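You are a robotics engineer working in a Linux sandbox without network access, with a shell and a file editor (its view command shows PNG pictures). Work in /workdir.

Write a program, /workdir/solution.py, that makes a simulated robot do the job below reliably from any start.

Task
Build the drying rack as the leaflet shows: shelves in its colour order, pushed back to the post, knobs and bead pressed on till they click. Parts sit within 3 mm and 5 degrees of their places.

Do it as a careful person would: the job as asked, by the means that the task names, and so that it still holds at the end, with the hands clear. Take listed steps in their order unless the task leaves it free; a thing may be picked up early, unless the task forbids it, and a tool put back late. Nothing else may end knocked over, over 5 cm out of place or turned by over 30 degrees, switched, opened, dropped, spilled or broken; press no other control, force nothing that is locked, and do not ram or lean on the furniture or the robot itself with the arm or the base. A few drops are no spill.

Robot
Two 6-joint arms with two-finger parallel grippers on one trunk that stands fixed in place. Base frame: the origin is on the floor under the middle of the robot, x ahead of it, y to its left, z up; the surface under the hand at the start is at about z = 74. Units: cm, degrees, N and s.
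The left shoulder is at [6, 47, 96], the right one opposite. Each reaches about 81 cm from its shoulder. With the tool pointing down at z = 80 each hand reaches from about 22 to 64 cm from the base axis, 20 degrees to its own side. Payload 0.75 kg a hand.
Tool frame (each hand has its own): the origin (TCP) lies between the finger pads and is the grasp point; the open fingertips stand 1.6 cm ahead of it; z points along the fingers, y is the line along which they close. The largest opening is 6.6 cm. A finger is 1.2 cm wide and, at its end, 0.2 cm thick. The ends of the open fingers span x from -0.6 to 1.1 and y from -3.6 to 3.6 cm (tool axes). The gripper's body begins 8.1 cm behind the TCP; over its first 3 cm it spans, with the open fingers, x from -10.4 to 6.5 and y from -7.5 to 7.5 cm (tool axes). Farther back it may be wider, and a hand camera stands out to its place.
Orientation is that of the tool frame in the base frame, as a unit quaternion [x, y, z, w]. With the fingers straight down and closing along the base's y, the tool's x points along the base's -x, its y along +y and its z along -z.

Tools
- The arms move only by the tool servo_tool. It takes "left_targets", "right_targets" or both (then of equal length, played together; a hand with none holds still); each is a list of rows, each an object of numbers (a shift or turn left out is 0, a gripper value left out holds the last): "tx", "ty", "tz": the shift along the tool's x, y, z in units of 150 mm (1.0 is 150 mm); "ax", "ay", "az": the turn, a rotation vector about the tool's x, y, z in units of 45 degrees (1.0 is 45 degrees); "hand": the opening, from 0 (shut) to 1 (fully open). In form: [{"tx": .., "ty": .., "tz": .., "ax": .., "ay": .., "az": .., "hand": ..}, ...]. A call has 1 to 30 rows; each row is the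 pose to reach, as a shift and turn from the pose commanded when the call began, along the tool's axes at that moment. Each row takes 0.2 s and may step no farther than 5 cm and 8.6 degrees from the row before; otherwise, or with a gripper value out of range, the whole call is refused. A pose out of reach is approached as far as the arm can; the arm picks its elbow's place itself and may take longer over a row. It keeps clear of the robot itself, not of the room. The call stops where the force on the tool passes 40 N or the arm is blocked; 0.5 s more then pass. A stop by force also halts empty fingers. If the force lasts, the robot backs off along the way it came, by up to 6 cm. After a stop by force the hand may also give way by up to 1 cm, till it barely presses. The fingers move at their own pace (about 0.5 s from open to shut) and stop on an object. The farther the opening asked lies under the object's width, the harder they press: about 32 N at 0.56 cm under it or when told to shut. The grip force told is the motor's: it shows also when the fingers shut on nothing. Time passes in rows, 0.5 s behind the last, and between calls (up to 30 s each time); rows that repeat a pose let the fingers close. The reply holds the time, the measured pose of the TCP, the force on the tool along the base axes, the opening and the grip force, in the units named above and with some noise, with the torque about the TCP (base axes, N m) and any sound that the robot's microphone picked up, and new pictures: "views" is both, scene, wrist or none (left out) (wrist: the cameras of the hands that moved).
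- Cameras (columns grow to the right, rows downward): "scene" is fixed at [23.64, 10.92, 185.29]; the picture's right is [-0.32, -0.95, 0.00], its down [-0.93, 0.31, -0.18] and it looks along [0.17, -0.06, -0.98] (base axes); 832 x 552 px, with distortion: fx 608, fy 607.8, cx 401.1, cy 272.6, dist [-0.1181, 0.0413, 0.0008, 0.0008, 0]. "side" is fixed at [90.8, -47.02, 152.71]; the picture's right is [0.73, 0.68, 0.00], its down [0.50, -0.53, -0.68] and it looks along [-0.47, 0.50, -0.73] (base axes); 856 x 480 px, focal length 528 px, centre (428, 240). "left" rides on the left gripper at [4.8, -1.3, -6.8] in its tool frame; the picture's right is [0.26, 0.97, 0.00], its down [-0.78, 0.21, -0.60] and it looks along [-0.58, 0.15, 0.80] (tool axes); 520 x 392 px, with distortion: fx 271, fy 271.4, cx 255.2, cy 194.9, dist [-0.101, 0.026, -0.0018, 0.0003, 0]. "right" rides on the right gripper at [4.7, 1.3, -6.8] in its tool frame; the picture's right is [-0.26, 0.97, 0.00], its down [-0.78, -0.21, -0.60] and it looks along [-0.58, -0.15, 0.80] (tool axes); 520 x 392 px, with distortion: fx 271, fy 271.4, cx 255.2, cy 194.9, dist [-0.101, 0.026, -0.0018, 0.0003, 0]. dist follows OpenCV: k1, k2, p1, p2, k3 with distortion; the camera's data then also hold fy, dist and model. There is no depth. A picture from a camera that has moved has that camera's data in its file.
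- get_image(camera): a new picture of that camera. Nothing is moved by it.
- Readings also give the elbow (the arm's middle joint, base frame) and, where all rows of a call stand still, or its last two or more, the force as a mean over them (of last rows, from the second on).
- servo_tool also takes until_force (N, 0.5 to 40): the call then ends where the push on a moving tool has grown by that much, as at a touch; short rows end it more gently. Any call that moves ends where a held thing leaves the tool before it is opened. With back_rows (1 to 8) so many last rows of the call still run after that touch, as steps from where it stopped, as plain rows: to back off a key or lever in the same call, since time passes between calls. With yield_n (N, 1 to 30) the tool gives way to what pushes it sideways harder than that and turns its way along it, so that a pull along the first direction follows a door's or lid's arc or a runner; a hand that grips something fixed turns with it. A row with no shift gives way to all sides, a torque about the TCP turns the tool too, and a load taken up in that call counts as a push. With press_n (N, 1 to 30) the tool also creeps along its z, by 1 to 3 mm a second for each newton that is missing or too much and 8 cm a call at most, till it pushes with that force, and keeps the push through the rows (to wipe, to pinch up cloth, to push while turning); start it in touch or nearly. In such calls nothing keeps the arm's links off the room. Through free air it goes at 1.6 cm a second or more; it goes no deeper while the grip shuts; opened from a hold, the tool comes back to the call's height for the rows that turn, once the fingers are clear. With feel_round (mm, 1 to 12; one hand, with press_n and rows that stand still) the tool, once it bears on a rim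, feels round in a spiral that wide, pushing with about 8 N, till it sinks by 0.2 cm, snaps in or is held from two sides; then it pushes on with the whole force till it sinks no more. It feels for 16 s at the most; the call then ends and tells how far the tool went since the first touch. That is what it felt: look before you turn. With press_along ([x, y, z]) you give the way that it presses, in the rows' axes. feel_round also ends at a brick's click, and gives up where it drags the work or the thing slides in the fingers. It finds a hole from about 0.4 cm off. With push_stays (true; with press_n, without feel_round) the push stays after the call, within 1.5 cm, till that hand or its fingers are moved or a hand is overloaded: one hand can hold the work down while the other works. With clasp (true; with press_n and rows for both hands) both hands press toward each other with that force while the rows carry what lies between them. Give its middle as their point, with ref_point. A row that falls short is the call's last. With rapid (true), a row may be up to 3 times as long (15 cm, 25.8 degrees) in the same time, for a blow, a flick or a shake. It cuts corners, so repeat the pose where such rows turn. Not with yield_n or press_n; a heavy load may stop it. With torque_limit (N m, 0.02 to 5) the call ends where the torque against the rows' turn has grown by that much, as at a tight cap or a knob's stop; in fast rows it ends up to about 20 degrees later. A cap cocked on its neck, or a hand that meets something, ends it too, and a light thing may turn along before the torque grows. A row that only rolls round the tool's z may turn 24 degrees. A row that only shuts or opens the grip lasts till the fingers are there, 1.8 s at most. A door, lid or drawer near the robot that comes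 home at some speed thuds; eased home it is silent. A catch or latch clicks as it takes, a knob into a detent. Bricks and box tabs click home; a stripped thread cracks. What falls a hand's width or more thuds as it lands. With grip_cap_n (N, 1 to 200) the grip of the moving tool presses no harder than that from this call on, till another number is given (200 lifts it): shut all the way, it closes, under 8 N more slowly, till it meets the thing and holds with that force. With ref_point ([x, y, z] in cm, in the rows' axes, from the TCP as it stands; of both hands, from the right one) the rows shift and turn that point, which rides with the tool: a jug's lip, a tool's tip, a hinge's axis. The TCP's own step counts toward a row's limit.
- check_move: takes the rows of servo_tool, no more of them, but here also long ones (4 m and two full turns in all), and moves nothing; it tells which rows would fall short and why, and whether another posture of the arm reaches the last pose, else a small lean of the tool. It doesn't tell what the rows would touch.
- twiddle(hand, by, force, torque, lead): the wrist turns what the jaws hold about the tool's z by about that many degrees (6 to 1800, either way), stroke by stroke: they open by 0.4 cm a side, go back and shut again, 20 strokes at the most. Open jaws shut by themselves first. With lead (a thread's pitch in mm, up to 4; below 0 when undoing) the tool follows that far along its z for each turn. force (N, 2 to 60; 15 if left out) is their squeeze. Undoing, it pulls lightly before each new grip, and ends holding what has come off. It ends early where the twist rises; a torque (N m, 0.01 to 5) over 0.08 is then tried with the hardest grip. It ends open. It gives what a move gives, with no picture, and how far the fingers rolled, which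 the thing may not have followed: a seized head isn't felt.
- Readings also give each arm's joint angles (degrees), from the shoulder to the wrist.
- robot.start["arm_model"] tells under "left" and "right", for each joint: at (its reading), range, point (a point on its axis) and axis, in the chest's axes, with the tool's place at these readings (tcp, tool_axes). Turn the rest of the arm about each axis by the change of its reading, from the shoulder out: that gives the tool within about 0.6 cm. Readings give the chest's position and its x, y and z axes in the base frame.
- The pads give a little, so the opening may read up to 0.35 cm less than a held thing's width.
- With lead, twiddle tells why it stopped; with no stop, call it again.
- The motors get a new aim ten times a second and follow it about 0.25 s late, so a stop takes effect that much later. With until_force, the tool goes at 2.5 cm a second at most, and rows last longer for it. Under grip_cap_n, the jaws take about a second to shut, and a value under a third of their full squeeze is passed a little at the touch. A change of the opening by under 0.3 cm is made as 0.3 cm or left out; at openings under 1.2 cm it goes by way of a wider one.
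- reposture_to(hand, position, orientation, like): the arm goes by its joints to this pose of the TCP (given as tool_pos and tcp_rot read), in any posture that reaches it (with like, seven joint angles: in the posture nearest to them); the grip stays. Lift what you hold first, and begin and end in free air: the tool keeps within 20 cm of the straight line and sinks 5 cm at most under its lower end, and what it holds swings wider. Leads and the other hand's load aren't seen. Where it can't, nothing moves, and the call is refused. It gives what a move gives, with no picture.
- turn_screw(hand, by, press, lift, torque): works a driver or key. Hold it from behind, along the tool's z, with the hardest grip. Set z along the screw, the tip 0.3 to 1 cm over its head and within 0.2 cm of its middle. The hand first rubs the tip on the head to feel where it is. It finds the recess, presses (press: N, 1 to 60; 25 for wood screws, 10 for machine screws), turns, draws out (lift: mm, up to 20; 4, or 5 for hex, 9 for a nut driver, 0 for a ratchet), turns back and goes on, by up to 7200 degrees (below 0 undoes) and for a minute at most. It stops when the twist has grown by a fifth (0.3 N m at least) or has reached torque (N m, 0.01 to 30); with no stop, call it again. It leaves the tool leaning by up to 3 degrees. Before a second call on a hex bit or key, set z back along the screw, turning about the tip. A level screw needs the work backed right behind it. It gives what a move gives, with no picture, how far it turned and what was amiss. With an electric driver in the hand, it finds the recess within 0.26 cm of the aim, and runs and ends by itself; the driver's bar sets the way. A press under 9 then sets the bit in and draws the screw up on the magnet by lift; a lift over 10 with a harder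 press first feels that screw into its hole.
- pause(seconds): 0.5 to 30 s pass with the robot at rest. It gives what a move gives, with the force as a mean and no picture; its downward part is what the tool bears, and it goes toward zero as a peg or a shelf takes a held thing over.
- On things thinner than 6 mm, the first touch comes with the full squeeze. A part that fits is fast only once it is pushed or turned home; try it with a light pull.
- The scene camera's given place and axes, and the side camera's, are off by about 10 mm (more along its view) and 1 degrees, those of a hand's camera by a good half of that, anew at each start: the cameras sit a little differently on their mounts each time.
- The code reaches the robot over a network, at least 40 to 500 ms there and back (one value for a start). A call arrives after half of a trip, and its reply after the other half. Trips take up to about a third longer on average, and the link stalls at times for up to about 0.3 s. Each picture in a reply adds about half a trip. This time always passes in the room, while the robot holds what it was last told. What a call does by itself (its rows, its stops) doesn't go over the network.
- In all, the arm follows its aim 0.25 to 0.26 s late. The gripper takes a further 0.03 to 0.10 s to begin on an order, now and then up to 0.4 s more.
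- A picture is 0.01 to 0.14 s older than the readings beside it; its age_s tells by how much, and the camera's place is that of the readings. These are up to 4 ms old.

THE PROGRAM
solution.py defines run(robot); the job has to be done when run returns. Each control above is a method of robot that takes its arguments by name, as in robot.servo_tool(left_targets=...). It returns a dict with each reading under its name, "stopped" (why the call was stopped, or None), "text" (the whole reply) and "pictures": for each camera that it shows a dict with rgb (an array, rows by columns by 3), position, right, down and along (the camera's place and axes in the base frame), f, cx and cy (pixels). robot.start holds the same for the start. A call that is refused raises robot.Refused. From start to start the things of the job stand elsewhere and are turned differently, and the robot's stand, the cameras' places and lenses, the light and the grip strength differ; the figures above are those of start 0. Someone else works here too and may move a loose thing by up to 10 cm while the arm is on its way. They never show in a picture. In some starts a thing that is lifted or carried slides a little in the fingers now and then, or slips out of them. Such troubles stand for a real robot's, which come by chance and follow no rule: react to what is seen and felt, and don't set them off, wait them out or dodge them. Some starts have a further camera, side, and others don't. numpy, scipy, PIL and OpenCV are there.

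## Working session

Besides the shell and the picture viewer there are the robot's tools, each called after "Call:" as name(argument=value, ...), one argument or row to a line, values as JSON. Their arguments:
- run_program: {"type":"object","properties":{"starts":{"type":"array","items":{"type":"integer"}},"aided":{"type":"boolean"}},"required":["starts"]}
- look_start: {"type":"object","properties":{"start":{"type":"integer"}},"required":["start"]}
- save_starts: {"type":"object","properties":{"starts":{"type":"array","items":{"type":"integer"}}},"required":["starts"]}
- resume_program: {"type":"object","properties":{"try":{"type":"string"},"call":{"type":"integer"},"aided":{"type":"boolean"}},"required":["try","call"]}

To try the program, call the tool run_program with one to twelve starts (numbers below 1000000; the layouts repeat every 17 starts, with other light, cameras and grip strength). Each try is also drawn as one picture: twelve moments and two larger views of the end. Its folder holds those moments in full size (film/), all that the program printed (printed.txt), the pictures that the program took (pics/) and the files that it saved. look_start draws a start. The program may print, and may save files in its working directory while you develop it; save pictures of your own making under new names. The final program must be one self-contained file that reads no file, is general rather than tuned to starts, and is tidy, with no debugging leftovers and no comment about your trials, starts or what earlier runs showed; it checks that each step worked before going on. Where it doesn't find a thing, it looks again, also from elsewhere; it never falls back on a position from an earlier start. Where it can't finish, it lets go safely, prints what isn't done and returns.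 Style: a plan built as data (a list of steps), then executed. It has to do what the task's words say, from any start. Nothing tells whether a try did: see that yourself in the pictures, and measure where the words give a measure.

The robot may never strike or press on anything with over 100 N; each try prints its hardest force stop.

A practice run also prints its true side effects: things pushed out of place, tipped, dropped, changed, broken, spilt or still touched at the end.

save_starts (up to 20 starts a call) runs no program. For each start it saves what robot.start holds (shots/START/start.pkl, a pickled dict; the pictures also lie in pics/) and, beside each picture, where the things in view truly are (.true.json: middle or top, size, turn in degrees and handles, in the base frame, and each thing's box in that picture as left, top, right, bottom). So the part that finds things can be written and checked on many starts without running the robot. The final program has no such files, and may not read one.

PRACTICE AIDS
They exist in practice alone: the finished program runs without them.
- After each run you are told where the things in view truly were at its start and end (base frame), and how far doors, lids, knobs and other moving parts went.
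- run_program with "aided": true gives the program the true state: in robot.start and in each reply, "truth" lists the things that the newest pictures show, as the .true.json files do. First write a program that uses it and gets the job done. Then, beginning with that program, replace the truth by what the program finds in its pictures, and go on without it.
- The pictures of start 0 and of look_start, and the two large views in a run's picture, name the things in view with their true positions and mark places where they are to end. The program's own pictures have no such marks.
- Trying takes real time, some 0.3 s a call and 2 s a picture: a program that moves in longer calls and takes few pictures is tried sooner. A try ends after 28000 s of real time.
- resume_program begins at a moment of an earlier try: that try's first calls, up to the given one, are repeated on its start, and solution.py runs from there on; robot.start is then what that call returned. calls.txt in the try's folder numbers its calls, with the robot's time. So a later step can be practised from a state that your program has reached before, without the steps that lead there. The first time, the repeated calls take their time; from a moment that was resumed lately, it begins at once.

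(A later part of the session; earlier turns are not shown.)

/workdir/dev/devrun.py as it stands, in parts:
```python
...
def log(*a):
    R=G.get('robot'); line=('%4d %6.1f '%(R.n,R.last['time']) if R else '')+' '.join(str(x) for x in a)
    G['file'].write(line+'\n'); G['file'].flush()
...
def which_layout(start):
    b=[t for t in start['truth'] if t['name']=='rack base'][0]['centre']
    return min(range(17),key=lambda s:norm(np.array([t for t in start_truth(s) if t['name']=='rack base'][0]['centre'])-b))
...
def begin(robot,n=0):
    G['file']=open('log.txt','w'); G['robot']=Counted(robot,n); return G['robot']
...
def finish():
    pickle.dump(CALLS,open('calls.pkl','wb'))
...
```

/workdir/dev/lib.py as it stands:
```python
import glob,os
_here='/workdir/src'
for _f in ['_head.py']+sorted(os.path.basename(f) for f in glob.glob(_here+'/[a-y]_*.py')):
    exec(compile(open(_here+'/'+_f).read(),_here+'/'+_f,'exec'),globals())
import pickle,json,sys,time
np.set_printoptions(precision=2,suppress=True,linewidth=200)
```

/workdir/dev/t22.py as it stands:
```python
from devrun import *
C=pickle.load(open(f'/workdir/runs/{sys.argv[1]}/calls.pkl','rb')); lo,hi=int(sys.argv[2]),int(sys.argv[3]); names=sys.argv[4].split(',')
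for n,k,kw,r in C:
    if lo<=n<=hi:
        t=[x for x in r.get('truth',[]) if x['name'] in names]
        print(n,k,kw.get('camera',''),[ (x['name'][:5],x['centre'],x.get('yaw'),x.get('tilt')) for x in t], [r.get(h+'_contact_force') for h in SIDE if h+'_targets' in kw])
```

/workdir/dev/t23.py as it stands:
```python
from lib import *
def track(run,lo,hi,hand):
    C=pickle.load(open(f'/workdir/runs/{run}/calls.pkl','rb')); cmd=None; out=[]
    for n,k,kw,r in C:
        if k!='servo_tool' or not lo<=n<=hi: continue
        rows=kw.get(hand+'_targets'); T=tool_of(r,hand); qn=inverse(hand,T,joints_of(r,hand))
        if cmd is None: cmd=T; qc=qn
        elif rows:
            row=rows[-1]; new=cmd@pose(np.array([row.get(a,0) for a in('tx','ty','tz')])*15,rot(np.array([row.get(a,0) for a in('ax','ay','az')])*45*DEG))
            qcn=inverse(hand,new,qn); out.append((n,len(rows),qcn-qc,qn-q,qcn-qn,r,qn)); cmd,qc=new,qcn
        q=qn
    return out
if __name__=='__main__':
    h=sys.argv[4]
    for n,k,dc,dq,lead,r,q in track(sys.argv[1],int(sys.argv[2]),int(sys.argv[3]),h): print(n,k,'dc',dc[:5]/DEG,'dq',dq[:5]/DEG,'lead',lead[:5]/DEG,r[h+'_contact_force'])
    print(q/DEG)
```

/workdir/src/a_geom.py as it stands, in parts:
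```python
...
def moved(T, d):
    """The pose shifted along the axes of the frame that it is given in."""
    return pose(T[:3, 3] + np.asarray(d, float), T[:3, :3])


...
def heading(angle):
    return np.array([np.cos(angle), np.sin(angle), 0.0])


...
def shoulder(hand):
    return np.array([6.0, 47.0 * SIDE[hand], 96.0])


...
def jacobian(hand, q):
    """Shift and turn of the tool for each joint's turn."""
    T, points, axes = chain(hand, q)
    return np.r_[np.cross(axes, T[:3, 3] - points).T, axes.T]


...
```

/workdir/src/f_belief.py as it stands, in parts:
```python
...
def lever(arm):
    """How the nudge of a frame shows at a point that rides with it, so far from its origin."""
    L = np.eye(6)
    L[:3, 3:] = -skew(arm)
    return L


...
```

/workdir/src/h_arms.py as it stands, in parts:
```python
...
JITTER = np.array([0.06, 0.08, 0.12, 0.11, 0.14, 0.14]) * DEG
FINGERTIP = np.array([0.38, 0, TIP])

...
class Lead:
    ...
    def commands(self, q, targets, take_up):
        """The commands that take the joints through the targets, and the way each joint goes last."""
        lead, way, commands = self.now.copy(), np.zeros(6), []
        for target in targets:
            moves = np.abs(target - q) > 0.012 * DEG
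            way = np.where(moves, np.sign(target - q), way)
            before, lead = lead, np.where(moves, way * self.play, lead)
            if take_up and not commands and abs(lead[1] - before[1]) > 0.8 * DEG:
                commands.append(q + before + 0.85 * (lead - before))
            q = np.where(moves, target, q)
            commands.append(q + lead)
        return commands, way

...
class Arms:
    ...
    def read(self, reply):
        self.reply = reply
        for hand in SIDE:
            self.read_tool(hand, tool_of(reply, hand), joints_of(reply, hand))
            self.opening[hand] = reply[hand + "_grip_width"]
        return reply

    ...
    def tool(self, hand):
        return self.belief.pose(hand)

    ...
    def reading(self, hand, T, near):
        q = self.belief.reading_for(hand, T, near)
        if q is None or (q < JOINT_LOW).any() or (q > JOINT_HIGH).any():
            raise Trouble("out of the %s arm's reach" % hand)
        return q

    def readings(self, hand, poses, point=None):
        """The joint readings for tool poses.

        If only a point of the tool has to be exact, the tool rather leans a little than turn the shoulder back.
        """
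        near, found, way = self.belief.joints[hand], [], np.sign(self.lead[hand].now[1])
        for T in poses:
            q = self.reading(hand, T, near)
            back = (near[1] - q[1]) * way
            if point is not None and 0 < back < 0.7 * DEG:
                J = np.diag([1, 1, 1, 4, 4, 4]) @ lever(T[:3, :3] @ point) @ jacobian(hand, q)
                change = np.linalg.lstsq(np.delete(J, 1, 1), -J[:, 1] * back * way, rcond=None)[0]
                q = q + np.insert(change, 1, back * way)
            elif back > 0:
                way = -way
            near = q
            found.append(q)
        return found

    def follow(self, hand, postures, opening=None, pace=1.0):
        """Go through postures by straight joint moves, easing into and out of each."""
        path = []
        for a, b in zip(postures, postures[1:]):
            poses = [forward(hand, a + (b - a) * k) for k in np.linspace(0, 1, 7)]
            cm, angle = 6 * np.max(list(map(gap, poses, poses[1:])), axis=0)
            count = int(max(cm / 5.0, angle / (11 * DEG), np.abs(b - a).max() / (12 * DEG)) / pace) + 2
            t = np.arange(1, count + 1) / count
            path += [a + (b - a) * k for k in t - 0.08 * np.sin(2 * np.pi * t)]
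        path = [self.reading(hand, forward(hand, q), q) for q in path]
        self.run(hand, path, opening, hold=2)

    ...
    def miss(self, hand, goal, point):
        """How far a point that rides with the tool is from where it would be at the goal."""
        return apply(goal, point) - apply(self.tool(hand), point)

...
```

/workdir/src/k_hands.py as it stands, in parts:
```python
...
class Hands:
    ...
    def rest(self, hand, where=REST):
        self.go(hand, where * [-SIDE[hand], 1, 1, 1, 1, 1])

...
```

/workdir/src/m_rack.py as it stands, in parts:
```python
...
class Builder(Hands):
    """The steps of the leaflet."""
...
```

Call:
run_program(
  starts=[15],
  aided=true,
)

```text
start 15: the program ran to its end; ended at 119 s after 92 calls; force stops 0; side effects: none; picture: runs/016_start15/film.png
truly, at the start (base frame, cm): rack base middle [49.6, -3.4, 75.0], turned -90.0 degrees; side panel middle [49.0, 38.1, 85.4], turned -90.0 degrees; side panel middle [49.0, -44.1, 85.4], turned 90.0 degrees; stop post middle [45.5, 14.5, 82.1], turned -90.0 degrees; yoke middle [51.8, -30.0, 76.0], turned -90.0 degrees; handle rod middle [52.1, 22.9, 76.1], turned 0.0 degrees; slatted shelf middle [32.2, 18.7, 75.5], turned -90.0 degrees; slatted shelf middle [32.2, -39.3, 75.5], turned -90.0 degrees; slatted shelf middle [31.0, 40.8, 75.5], turned 169.0 degrees; slatted shelf middle [32.2, -24.7, 75.5], turned -90.0 degrees; end bead middle [45.1, -20.5, 75.7], turned -180.0 degrees; shelf knob middle [46.1, 18.3, 75.5], turned 0.0 degrees; shelf knob middle [34.8, -13.0, 74.9], turned -35.0 degrees; shelf knob middle [58.1, 26.2, 74.9], turned 79.0 degrees; shelf knob middle [45.0, -36.0, 75.5], turned 90.0 degrees; rack board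 middle [39.0, 26.0, 75.1], turned -90.0 degrees
truly, at the end (base frame, cm): rack base middle [49.6, -3.4, 75.0], turned -90.0 degrees; side panel middle [49.0, 38.1, 85.4], turned -90.0 degrees; side panel middle [49.0, -44.1, 85.4], turned 90.0 degrees; stop post middle [45.5, 14.5, 82.1], turned -90.0 degrees; yoke middle [51.8, -30.0, 76.0], turned -90.0 degrees; handle rod middle [52.1, 22.9, 76.1], turned 0.0 degrees; slatted shelf middle [32.2, 18.7, 75.5], turned -90.0 degrees; slatted shelf middle [32.2, -39.3, 75.5], turned -90.0 degrees; slatted shelf middle [31.0, 40.8, 75.5], turned 169.0 degrees; slatted shelf middle [32.2, -24.7, 75.5], turned -90.0 degrees; end bead middle [45.1, -20.5, 75.7], turned -180.0 degrees; shelf knob middle [46.1, 18.3, 75.5], turned 0.0 degrees; shelf knob middle [34.8, -13.0, 74.9], turned -35.0 degrees; shelf knob middle [58.1, 26.2, 74.9], turned 79.0 degrees; shelf knob middle [45.0, -36.0, 75.5], turned 90.0 degrees; rack board middle [39.0, 26.0, 75.1], turned -90.0 degrees
```

```bash
cd /workdir/dev; cat ../runs/016_start15/log.txt; python t23.py 016_start15 3 17 left | cut -c1-140
```

```text
  17   23.3 0.7 in 0.02 [0.04 0.09 0.07 0.07 0.07 0.07 0.11 0.11 0.13 0.13 0.2  0.2  0.2  0.23]
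  32   42.5 0.7 tan 0.02 [-0.05 -0.05 -0.   -0.    0.04  0.04  0.04  0.11  0.11  0.11  0.19  0.21  0.25  0.25]
  47   61.6 0.7 pitch 0.05 [-0.   -0.01  0.23 -0.08 -0.08  0.32  0.32  0.32  0.32  0.32  0.32  0.32  0.48  0.57]
  62   80.9 1.4 in 0.02 [0.03 0.03 0.03 0.04 0.08 0.12 0.16 0.17 0.17 0.32 0.3  0.17 0.19 0.18]
  77  100.0 1.4 tan 0.02 [0.02 0.03 0.06 0.09 0.12 0.15 0.15 0.18 0.2  0.24 0.27 0.27 0.28 0.27]
  92  119.4 1.4 pitch 0.05 [-0.25 -0.25 -0.25 -0.25 -0.25 -0.25 -0.33  0.17  0.41  0.49  0.41  0.73  0.73  0.65]
4 3 dc [ 0.   -0.05  0.08  0.   -0.03] dq [-0.01 -0.02  0.02  0.08  0.08] lead [ 0.01 -0.03  0.06 -0.08 -0.11] [7.8, -8.6, 1.4]
5 3 dc [ 0.   -0.05  0.08  0.   -0.03] dq [-0.   -0.18  0.3   0.11 -0.2 ] lead [ 0.01  0.1  -0.17 -0.18  0.06] [9.0, -9.0, 2.1]
6 3 dc [ 0.   -0.05  0.08  0.   -0.03] dq [-0.01 -0.03  0.07  0.06 -0.12] lead [ 0.02  0.09 -0.16 -0.24  0.14] [8.6, -8.1, 2.2]
7 3 dc [ 0.   -0.05  0.08  0.   -0.03] dq [ 0.   -0.   -0.02 -0.    0.02] lead [ 0.02  0.04 -0.07 -0.24  0.09] [7.3, -8.6, 0.9]
8 3 dc [ 0.   -0.05  0.08  0.   -0.03] dq [0. 0. 0. 0. 0.] lead [ 0.02 -0.01  0.01 -0.24  0.06] [6.7, -7.7, 1.9]
9 3 dc [ 0.   -0.05  0.08  0.   -0.03] dq [0. 0. 0. 0. 0.] lead [ 0.02 -0.05  0.09 -0.24  0.04] [7.8, -7.9, 1.8]
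10 3 dc [ 0.   -0.05  0.08  0.   -0.03] dq [-0.   -0.1   0.25  0.   -0.16] lead [ 0.02 -0.   -0.09 -0.24  0.16] [8.9, -9.8, 1.5]
11 3 dc [ 0.   -0.05  0.08  0.   -0.03] dq [0. 0. 0. 0. 0.] lead [ 0.02 -0.05 -0.01 -0.24  0.13] [8.8, -9.8, 2.9]
12 3 dc [ 0.   -0.05  0.08  0.   -0.03] dq [ 0.03 -0.1   0.12 -0.08 -0.1 ] lead [-0.01  0.01 -0.06 -0.16  0.21] [8.2, -10.4, 2.0]
13 3 dc [ 0.   -0.05  0.08  0.   -0.03] dq [0. 0. 0. 0. 0.] lead [-0.01 -0.04  0.02 -0.16  0.18] [8.5, -9.0, 2.8]
14 3 dc [ 0.   -0.05  0.08  0.   -0.03] dq [-0.03 -0.1   0.06  0.08  0.12] lead [ 0.02  0.01  0.03 -0.24  0.03] [8.7, -9.7, 2.3]
15 3 dc [ 0.   -0.05  0.08  0.   -0.03] dq [0. 0. 0. 0. 0.] lead [ 0.02 -0.03  0.11 -0.24 -0.  ] [9.3, -9.2, 1.4]
16 3 dc [ 0.   -0.05  0.08  0.   -0.03] dq [0. 0. 0. 0. 0.] lead [ 0.02 -0.08  0.18 -0.24 -0.03] [8.5, -9.2, 2.6]
17 3 dc [ 0.   -0.05  0.08  0.   -0.03] dq [-0.02 -0.06  0.25  0.   -0.19] lead [ 0.04 -0.07  0.01 -0.25  0.13] [8.9, -8.9, 2.6]
[-46.94  27.1   64.71   2.16  79.12 -48.67]
```

```bash
cd /workdir/dev; python t23.py 016_start15 47 62 left | cut -c1-140 | sed 's/dc.*dq/dq/';  python t23.py 016_start15 77 92 left | cut -c1-140| sed 's/dc.*dq/dq/'; python t23.py 015_start15 48 64 left | cut -c1-140| sed 's/dc.*dq/dq/'
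```

```text
48 8 dq [ 0.   -2.96  7.41 -0.09 -2.75] lead [ 0.11 -2.01  0.41  0.08 -0.1 ] [9.1, -9.0, 1.9]
49 3 dq [ 0.01 -0.13  0.14 -0.08 -0.09] lead [ 0.1  -1.92  0.33  0.16 -0.03] [7.5, -7.4, 1.2]
50 3 dq [ 0.02  0.07 -0.12  0.08  0.13] lead [ 0.09 -2.04  0.52  0.08 -0.19] [4.0, -4.8, -0.3]
51 3 dq [ 0.02  0.   -0.   -0.   -0.  ] lead [ 0.07 -2.09  0.6   0.08 -0.21] [4.7, -4.6, -0.4]
52 3 dq [-0.01 -0.17  0.38 -0.   -0.37] lead [ 0.09 -1.96  0.29  0.08  0.14] [9.7, -8.6, 2.6]
53 3 dq [-0.01  0.12 -0.17  0.08  0.29] lead [ 0.1  -2.13  0.53 -0.01 -0.18] [3.2, -2.3, -1.4]
54 3 dq [-0.01 -0.22  0.29 -0.   -0.23] lead [ 0.11 -1.96  0.31 -0.    0.03] [9.3, -9.0, 1.7]
55 3 dq [ 0.03 -0.17  0.16 -0.08 -0.07] lead [ 0.07 -1.84  0.22  0.08  0.08] [8.7, -8.7, 2.9]
56 3 dq [-0.02  0.   -0.    0.17  0.  ] lead [ 0.09 -1.89  0.29 -0.09  0.05] [5.0, -4.8, -1.7]
57 3 dq [-0.01  0.06 -0.11  0.07  0.12] lead [ 0.11 -2.    0.47 -0.17 -0.09] [4.7, -3.7, -0.5]
58 3 dq [-0.03 -0.17  0.3  -0.08  0.11] lead [ 0.14 -1.88  0.24 -0.09 -0.23] [2.5, -2.1, -2.5]
59 3 dq [ 0.01 -0.03  0.11 -0.08 -0.16] lead [ 0.13 -1.89  0.2  -0.01 -0.1 ] [0.6, -0.8, -2.5]
60 3 dq [ 0.03  0.23 -0.32 -0.09  0.  ] lead [ 0.1  -2.17  0.6   0.08 -0.13] [5.2, -4.8, -0.4]
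61 3 dq [-0.01  0.02 -0.03  0.08  0.09] lead [ 0.11 -2.24  0.7  -0.01 -0.24] [4.9, -4.4, -1.0]
62 3 dq [ 0.02 -0.2   0.41 -0.08 -0.45] lead [ 0.09 -2.08  0.36  0.08  0.19] [7.7, -8.5, 1.3]
[-44.17  26.9   64.11   1.79  85.43 -45.87]
78 8 dq [ 0.    2.87 -7.21  0.66  8.04] lead [-0.19  1.49 -0.08 -0.18 -0.12] [-8.4, 7.8, -4.4]
79 3 dq [-0.01  0.17 -0.31 -0.09 -0.1 ] lead [-0.18  1.36  0.15 -0.08  0.06] [0.0, 0.7, 1.5]
80 3 dq [0. 0. 0. 0. 0.] lead [-0.18  1.41  0.07 -0.07  0.14] [-2.0, 2.3, 0.1]
81 3 dq [ 0.01 -0.02  0.03 -0.   -0.01] lead [-0.19  1.47 -0.04 -0.07  0.23] [-1.0, 1.5, 0.2]
82 3 dq [ 0.   -0.    0.02 -0.   -0.02] lead [-0.2   1.52 -0.14 -0.06  0.33] [-2.1, 1.8, 0.8]
83 3 dq [ 0.   -0.    0.01 -0.   -0.01] lead [-0.2   1.57 -0.22 -0.06  0.42] [-1.9, 1.4, 0.6]
84 3 dq [-0.  0. -0.  0.  0.] lead [-0.2   1.61 -0.29 -0.05  0.5 ] [-2.0, 1.6, 0.7]
85 3 dq [-0.02 -0.06  0.1   0.08 -0.12] lead [-0.18  1.72 -0.47 -0.13  0.7 ] [-1.0, 2.4, 0.2]
86 3 dq [-0.02  0.14 -0.13  0.19  0.47] lead [-0.16  1.63 -0.42 -0.31  0.32] [-5.2, 5.1, -1.2]
87 3 dq [-0.07  0.3  -0.54 -0.07  0.5 ] lead [-0.09  1.37  0.05 -0.23 -0.1 ] [-3.9, 3.4, -1.4]
88 3 dq [ 0.02  0.24 -0.27  0.08  0.1 ] lead [-0.11  1.18  0.23 -0.31 -0.12] [-1.8, 0.8, 0.5]
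89 3 dq [-0.    0.03 -0.06 -0.08 -0.06] lead [-0.12  1.19  0.21 -0.22  0.02] [0.9, -1.4, 2.5]
90 3 dq [-0.   -0.13  0.18  0.01  0.28] lead [-0.11  1.37 -0.04 -0.23 -0.18] [-9.1, 7.7, -3.5]
91 3 dq [ 0.05  0.19 -0.44  0.    0.24] lead [-0.17  1.22  0.32 -0.23 -0.34] [-9.5, 8.2, -5.3]
92 3 dq [-0.03 -0.08  0.14 -0.09 -0.13] lead [-0.14  1.35  0.1  -0.14 -0.12] [-4.7, 4.4, -1.9]
[-41.57  30.57  54.75   1.98  95.24 -42.89]
49 7 dq [ 0.04  2.43 -7.13  0.12  7.78] lead [-0.14  1.82 -0.3   0.11  0.4 ] [-8.3, 8.1, -4.0]
50 2 dq [0. 0. 0. 0. 0.] lead [-0.14  1.87 -0.38  0.12  0.48] [-8.6, 8.1, -4.6]
51 2 dq [0. 0. 0. 0. 0.] lead [-0.14  1.91 -0.46  0.12  0.56] [-8.9, 8.6, -3.9]
52 2 dq [0. 0. 0. 0. 0.] lead [-0.14  1.96 -0.54  0.12  0.65] [-8.4, 8.1, -3.5]
53 2 dq [-0.02  0.04 -0.11  0.08  0.15] lead [-0.13  1.97 -0.51  0.04  0.58] [-8.4, 8.4, -4.0]
54 2 dq [-0.03  0.18 -0.29  0.08  0.19] lead [-0.09  1.83 -0.3  -0.04  0.48] [-8.4, 8.4, -4.1]
55 2 dq [0. 0. 0. 0. 0.] lead [-0.1   1.87 -0.38 -0.04  0.56] [-7.8, 8.5, -4.7]
56 2 dq [ 0.02  0.15 -0.2  -0.    0.22] lead [-0.11  1.77 -0.26 -0.03  0.42] [-9.1, 8.3, -4.3]
57 2 dq [0. 0. 0. 0. 0.] lead [-0.11  1.82 -0.34 -0.03  0.51] [-9.0, 8.6, -4.0]
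58 2 dq [0. 0. 0. 0. 0.] lead [-0.12  1.86 -0.42 -0.03  0.59] [-7.8, 8.8, -3.7]
59 2 dq [0. 0. 0. 0. 0.] lead [-0.12  1.91 -0.5  -0.02  0.68] [-8.8, 9.3, -3.9]
60 2 dq [ 0.01  0.2  -0.3  -0.    0.42] lead [-0.13  1.76 -0.28 -0.02  0.34] [-8.5, 8.7, -3.6]
61 2 dq [0. 0. 0. 0. 0.] lead [-0.13  1.8  -0.36 -0.02  0.42] [-8.8, 8.3, -4.1]
62 2 dq [0. 0. 0. 0. 0.] lead [-0.13  1.85 -0.44 -0.02  0.51] [-8.3, 8.0, -5.2]
63 2 dq [-0.    0.11 -0.17  0.    0.06] lead [-0.13  1.78 -0.36 -0.01  0.54] [-8.8, 9.6, -4.3]
64 2 dq [0. 0. 0. 0. 0.] lead [-0.13  1.83 -0.44 -0.01  0.62] [-9.8, 10.0, -4.3]
[-44.05  30.01  56.42   1.94  88.21 -45.85]
```

```bash
cd /workdir/src; python - <<'E'
def sub(f,a,b):
    s=open(f).read(); assert a in s,(f,a); open(f,'w').write(s.replace(a,b,1))
s=open('h_arms.py').read()
a=s.index("    def readings(self"); b=s.index("    def follow(self")
s=s[:a]+'''    def readings(self, hand, poses, point=None):
        """The joint readings for tool poses.

        If only a point of the tool has to be exact, the tool rather leans a little than stir the stiff shoulder.
        """
        found = [self.belief.joints[hand]]
        for T in poses:
            found.append(self.reading(hand, T, found[-1]))
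        turns = [found[0][1] - q[1] for q in found[1:]]
        if point is not None and np.abs(turns).max() < LOCK:
            for q, T, back in zip(found[1:], poses, turns):
                J = np.diag([1, 1, 1, 4, 4, 4]) @ lever(T[:3, :3] @ point) @ jacobian(hand, q)
                q += np.insert(np.linalg.lstsq(np.delete(J, 1, 1), -J[:, 1] * back, rcond=None)[0], 1, back)
        return found[1:]

'''+s[b:]
s=s.replace("FINGERTIP =","LOCK = 1.4 * DEG\nFINGERTIP =",1)
open('h_arms.py','w').write(s)
sub('h_arms.py','''        lead, way, commands = self.now.copy(), np.zeros(6), []
''','''        lead, way, commands = self.now.copy(), np.zeros(6), []
        if PARK and all(abs(target[1] - q[1]) < 0.012 * DEG for target in targets):
            lead[1] = np.clip(lead[1], -0.3 * DEG, 0.3 * DEG)
''')
sub('h_arms.py',"LOCK =","PARK = True\nLOCK =")
E
cd ../dev; cat > x9.py <<'E'
from devrun import *
def run(robot):
    R=begin(robot); b=Builder(R); A=b.arms; h='left'; b.rest('right'); L=which_layout(robot.start)
    q=np.array([-47,26,60,2,83,-49] if L==15 else [-42,40,42,18,62,-41])*DEG
    b.go(h,q); T=A.tool(h); pt=inv(T)[:3,:3]@(-EZ*18); rad=heading(q[0]); tan=np.cross(EZ,rad)
    def go(zs,free=True): A.run(h,A.readings(h,[moved(T,EZ*z) for z in zs],pt),free=free)
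    def err(): m=-A.miss(h,T,pt); return [m@rad,m@tan,m[2]]
    for nm,park,calls in (('6rows',1,[[0.9],[.75,.6,.45,.3,.15,0]]),('2rows',1,[[0.6],[.3,0]]),('3calls',1,[[0.9],[.7,.5,.35],[.18,0]]),('updown',1,[[0.8,.8,.6,.45,.3,.15,0]]),('6rows nopark',0,[[0.9],[.75,.6,.45,.3,.15,0]])):
        lib.PARK=park; E=[]
        if not park: go([3.5]); go([2,1,0.5,0])
        for k in range(9):
            jig=np.random.normal(size=3)*0.05; T=moved(T,jig)
            for zs in calls: go(zs)
            E.append(err())
        E=np.array(E); log(nm,'mean',E.mean(0),'sd',E.std(0),'rad',E[:,0])
    finish()
E
```

```text
(no output)
```

Call:
run_program(
  starts=[15,9],
  aided=true,
)

```text
start 15: the program ran to its end; ended at 134 s after 94 calls; force stops 0; side effects: none; picture: runs/017_start15/film.png
truly, at the start (base frame, cm): rack base middle [49.6, -3.4, 75.0], turned -90.0 degrees; side panel middle [49.0, 38.1, 85.4], turned -90.0 degrees; side panel middle [49.0, -44.1, 85.4], turned 90.0 degrees; stop post middle [45.5, 14.5, 82.1], turned -90.0 degrees; yoke middle [51.8, -30.0, 76.0], turned -90.0 degrees; handle rod middle [52.1, 22.9, 76.1], turned 0.0 degrees; slatted shelf middle [32.2, 18.7, 75.5], turned -90.0 degrees; slatted shelf middle [32.2, -39.3, 75.5], turned -90.0 degrees; slatted shelf middle [31.0, 40.8, 75.5], turned 169.0 degrees; slatted shelf middle [32.2, -24.7, 75.5], turned -90.0 degrees; end bead middle [45.1, -20.5, 75.7], turned -180.0 degrees; shelf knob middle [46.1, 18.3, 75.5], turned 0.0 degrees; shelf knob middle [34.8, -13.0, 74.9], turned -35.0 degrees; shelf knob middle [58.1, 26.2, 74.9], turned 79.0 degrees; shelf knob middle [45.0, -36.0, 75.5], turned 90.0 degrees; rack board middle [39.0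, 26.0, 75.1], turned -90.0 degrees
truly, at the end (base frame, cm): rack base middle [49.6, -3.4, 75.0], turned -90.0 degrees; side panel middle [49.0, 38.1, 85.4], turned -90.0 degrees; side panel middle [49.0, -44.1, 85.4], turned 90.0 degrees; stop post middle [45.5, 14.5, 82.1], turned -90.0 degrees; yoke middle [51.8, -30.0, 76.0], turned -90.0 degrees; handle rod middle [52.1, 22.9, 76.1], turned 0.0 degrees; slatted shelf middle [32.2, 18.7, 75.5], turned -90.0 degrees; slatted shelf middle [32.2, -39.3, 75.5], turned -90.0 degrees; slatted shelf middle [31.0, 40.8, 75.5], turned 169.0 degrees; slatted shelf middle [32.2, -24.7, 75.5], turned -90.0 degrees; end bead middle [45.1, -20.5, 75.7], turned -180.0 degrees; shelf knob middle [46.1, 18.3, 75.5], turned 0.0 degrees; shelf knob middle [34.8, -13.0, 74.9], turned -35.0 degrees; shelf knob middle [58.1, 26.2, 74.9], turned 79.0 degrees; shelf knob middle [45.0, -36.0, 75.5], turned 90.0 degrees; rack board middle [39.0, -32.0, 75.1], turned -90.0 degrees

start 9: the program ran to its end; ended at 135 s after 94 calls; force stops 0; side effects: none; picture: runs/017_start9/film.png
truly, at the start (base frame, cm): rack base middle [41.2, -5.2, 75.0], turned 16.0 degrees; side panel middle [49.0, 38.1, 85.4], turned -90.0 degrees; side panel middle [49.0, -44.1, 85.4], turned 90.0 degrees; stop post middle [45.5, 14.5, 82.1], turned -90.0 degrees; yoke middle [51.8, -30.0, 76.0], turned -90.0 degrees; handle rod middle [52.1, 22.9, 76.1], turned 0.0 degrees; slatted shelf middle [32.2, 18.7, 75.5], turned -90.0 degrees; slatted shelf middle [31.5, -40.8, 75.5], turned -166.0 degrees; slatted shelf middle [31.5, 39.2, 75.5], turned -159.0 degrees; slatted shelf middle [32.2, -24.7, 75.5], turned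 -90.0 degrees; end bead middle [45.2, -20.5, 75.7], turned -180.0 degrees; shelf knob middle [48.1, 29.5, 75.5], turned 117.0 degrees; shelf knob middle [43.1, -27.6, 75.5], turned -152.0 degrees; shelf knob middle [56.3, 12.9, 75.2], turned -53.0 degrees; shelf knob middle [43.1, -48.7, 74.9], turned -56.0 degrees; rack board middle [39.0, -32.0, 75.1], turned -90.0 degrees
truly, at the end (base frame, cm): rack base middle [41.2, -5.2, 75.0], turned 16.0 degrees; side panel middle [49.0, 38.1, 85.4], turned -90.0 degrees; side panel middle [49.0, -44.1, 85.4], turned 90.0 degrees; stop post middle [45.5, 14.5, 82.1], turned -90.0 degrees; yoke middle [51.8, -30.0, 76.0], turned -90.0 degrees; handle rod middle [52.1, 22.9, 76.1], turned 0.0 degrees; slatted shelf middle [32.2, 18.7, 75.5], turned -90.0 degrees; slatted shelf middle [31.5, -40.8, 75.5], turned -166.0 degrees; slatted shelf middle [31.5, 39.2, 75.5], turned -159.0 degrees; slatted shelf middle [32.2, -24.7, 75.5], turned -90.0 degrees; end bead middle [45.2, -20.5, 75.7], turned -180.0 degrees; shelf knob middle [48.1, 29.5, 75.5], turned 117.0 degrees; shelf knob middle [43.1, -27.6, 75.5], turned -152.0 degrees; shelf knob middle [56.3, 12.9, 75.2], turned -53.0 degrees; shelf knob middle [43.1, -48.7, 74.9], turned -56.0 degrees; leaflet middle [74.5, -3.6, 87.3], turned -88.0 degrees
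```

```bash
cd /workdir/runs; cat 017_start15/log.txt 017_start9/log.txt | cut -c1-200
```

```text
  20   31.3 6rows mean [-0.02  0.01  0.05] sd [0.08 0.06 0.15] rad [ 0.11 -0.12  0.06 -0.02 -0.   -0.   -0.07  0.03 -0.12]
  38   51.4 2rows mean [-0.03  0.03 -0.1 ] sd [0.05 0.06 0.21] rad [-0.06 -0.01 -0.07 -0.04  0.04  0.05 -0.08  0.04 -0.09]
  65   84.1 3calls mean [-0.02 -0.02 -0.03] sd [0.04 0.03 0.11] rad [-0.03 -0.07  0.04 -0.05 -0.02 -0.05  0.04  0.01 -0.05]
  74  104.0 updown mean [ 0.    0.01 -0.01] sd [0.03 0.04 0.1 ] rad [-0.03 -0.04 -0.    0.05  0.01  0.06 -0.02 -0.   -0.02]
  94  133.9 6rows nopark mean [-0.    0.01 -0.04] sd [0.08 0.03 0.21] rad [ 0.03  0.04  0.04 -0.11 -0.05  0.    0.08  0.1  -0.15]
  20   31.7 6rows mean [ 0.01 -0.    0.12] sd [0.09 0.1  0.33] rad [ 0.18  0.08  0.05 -0.12  0.01 -0.03  0.08 -0.13  0.  ]
  38   51.7 2rows mean [ 0.01  0.01 -0.11] sd [0.14 0.07 0.56] rad [ 0.05  0.15  0.01 -0.06  0.06  0.19 -0.31  0.06 -0.07]
  65   84.6 3calls mean [-0.    0.01 -0.08] sd [0.07 0.03 0.35] rad [-0.06  0.08 -0.06  0.07 -0.13  0.08  0.05 -0.01 -0.03]
  74  104.5 updown mean [ 0.02 -0.01  0.02] sd [0.05 0.05 0.33] rad [-0.03  0.03  0.08  0.03 -0.05  0.03  0.1   0.07 -0.06]
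  94  134.8 6rows nopark mean [0.01 0.01 0.09] sd [0.08 0.07 0.26] rad [ 0.04  0.08 -0.17  0.1   0.02 -0.03 -0.06  0.08  0.06]
```

```bash
cd /workdir/dev; python t22.py 010_start0 151 152 "stop post,side panel,yoke,rack base" | cut -c1-330; ls ../runs/010_start0/pics | sed -n '/1[5-7][0-9]_/p' | grep png | tr '\n' ' '; python - <<'E'
import cv2,numpy as np
a=cv2.imread('/workdir/runs/010_start0/ov/154_left.jpg')[100:300,400:600]; b=cv2.imread('/workdir/runs/010_start0/ov/163_left.jpg')[180:380,400:600]
cv2.imwrite('/workdir/v/m.png',cv2.resize(np.hstack([a,b]),None,fx=2.2,fy=2.2,interpolation=cv2.INTER_CUBIC))
E
```

```text
151 servo_tool  [('rack ', [44.7, 1.4, 75.0], -90.0, 0), ('side ', [43.9, 7.0, 85.1], -90.0, 0), ('side ', [43.9, -4.4, 85.1], 90.0, 0), ('stop ', [50.3, 1.4, 81.7], -134.0, 0), ('yoke', [43.8, 1.3, 91.4], -90.0, 0)] [[9.7, 10.1, 0.3]]
152 get_image left [('rack ', [44.7, 1.4, 75.0], -90.0, 0), ('side ', [43.9, 7.0, 85.1], -90.0, 0), ('side ', [43.9, -4.4, 85.1], 90.0, 0), ('stop ', [50.3, 1.4, 81.7], -134.0, 0), ('yoke', [43.8, 1.3, 91.4], -90.0, 0)] []
156_right.png 158_right.png 168_right.png 173_right.png 174_left.png 
```

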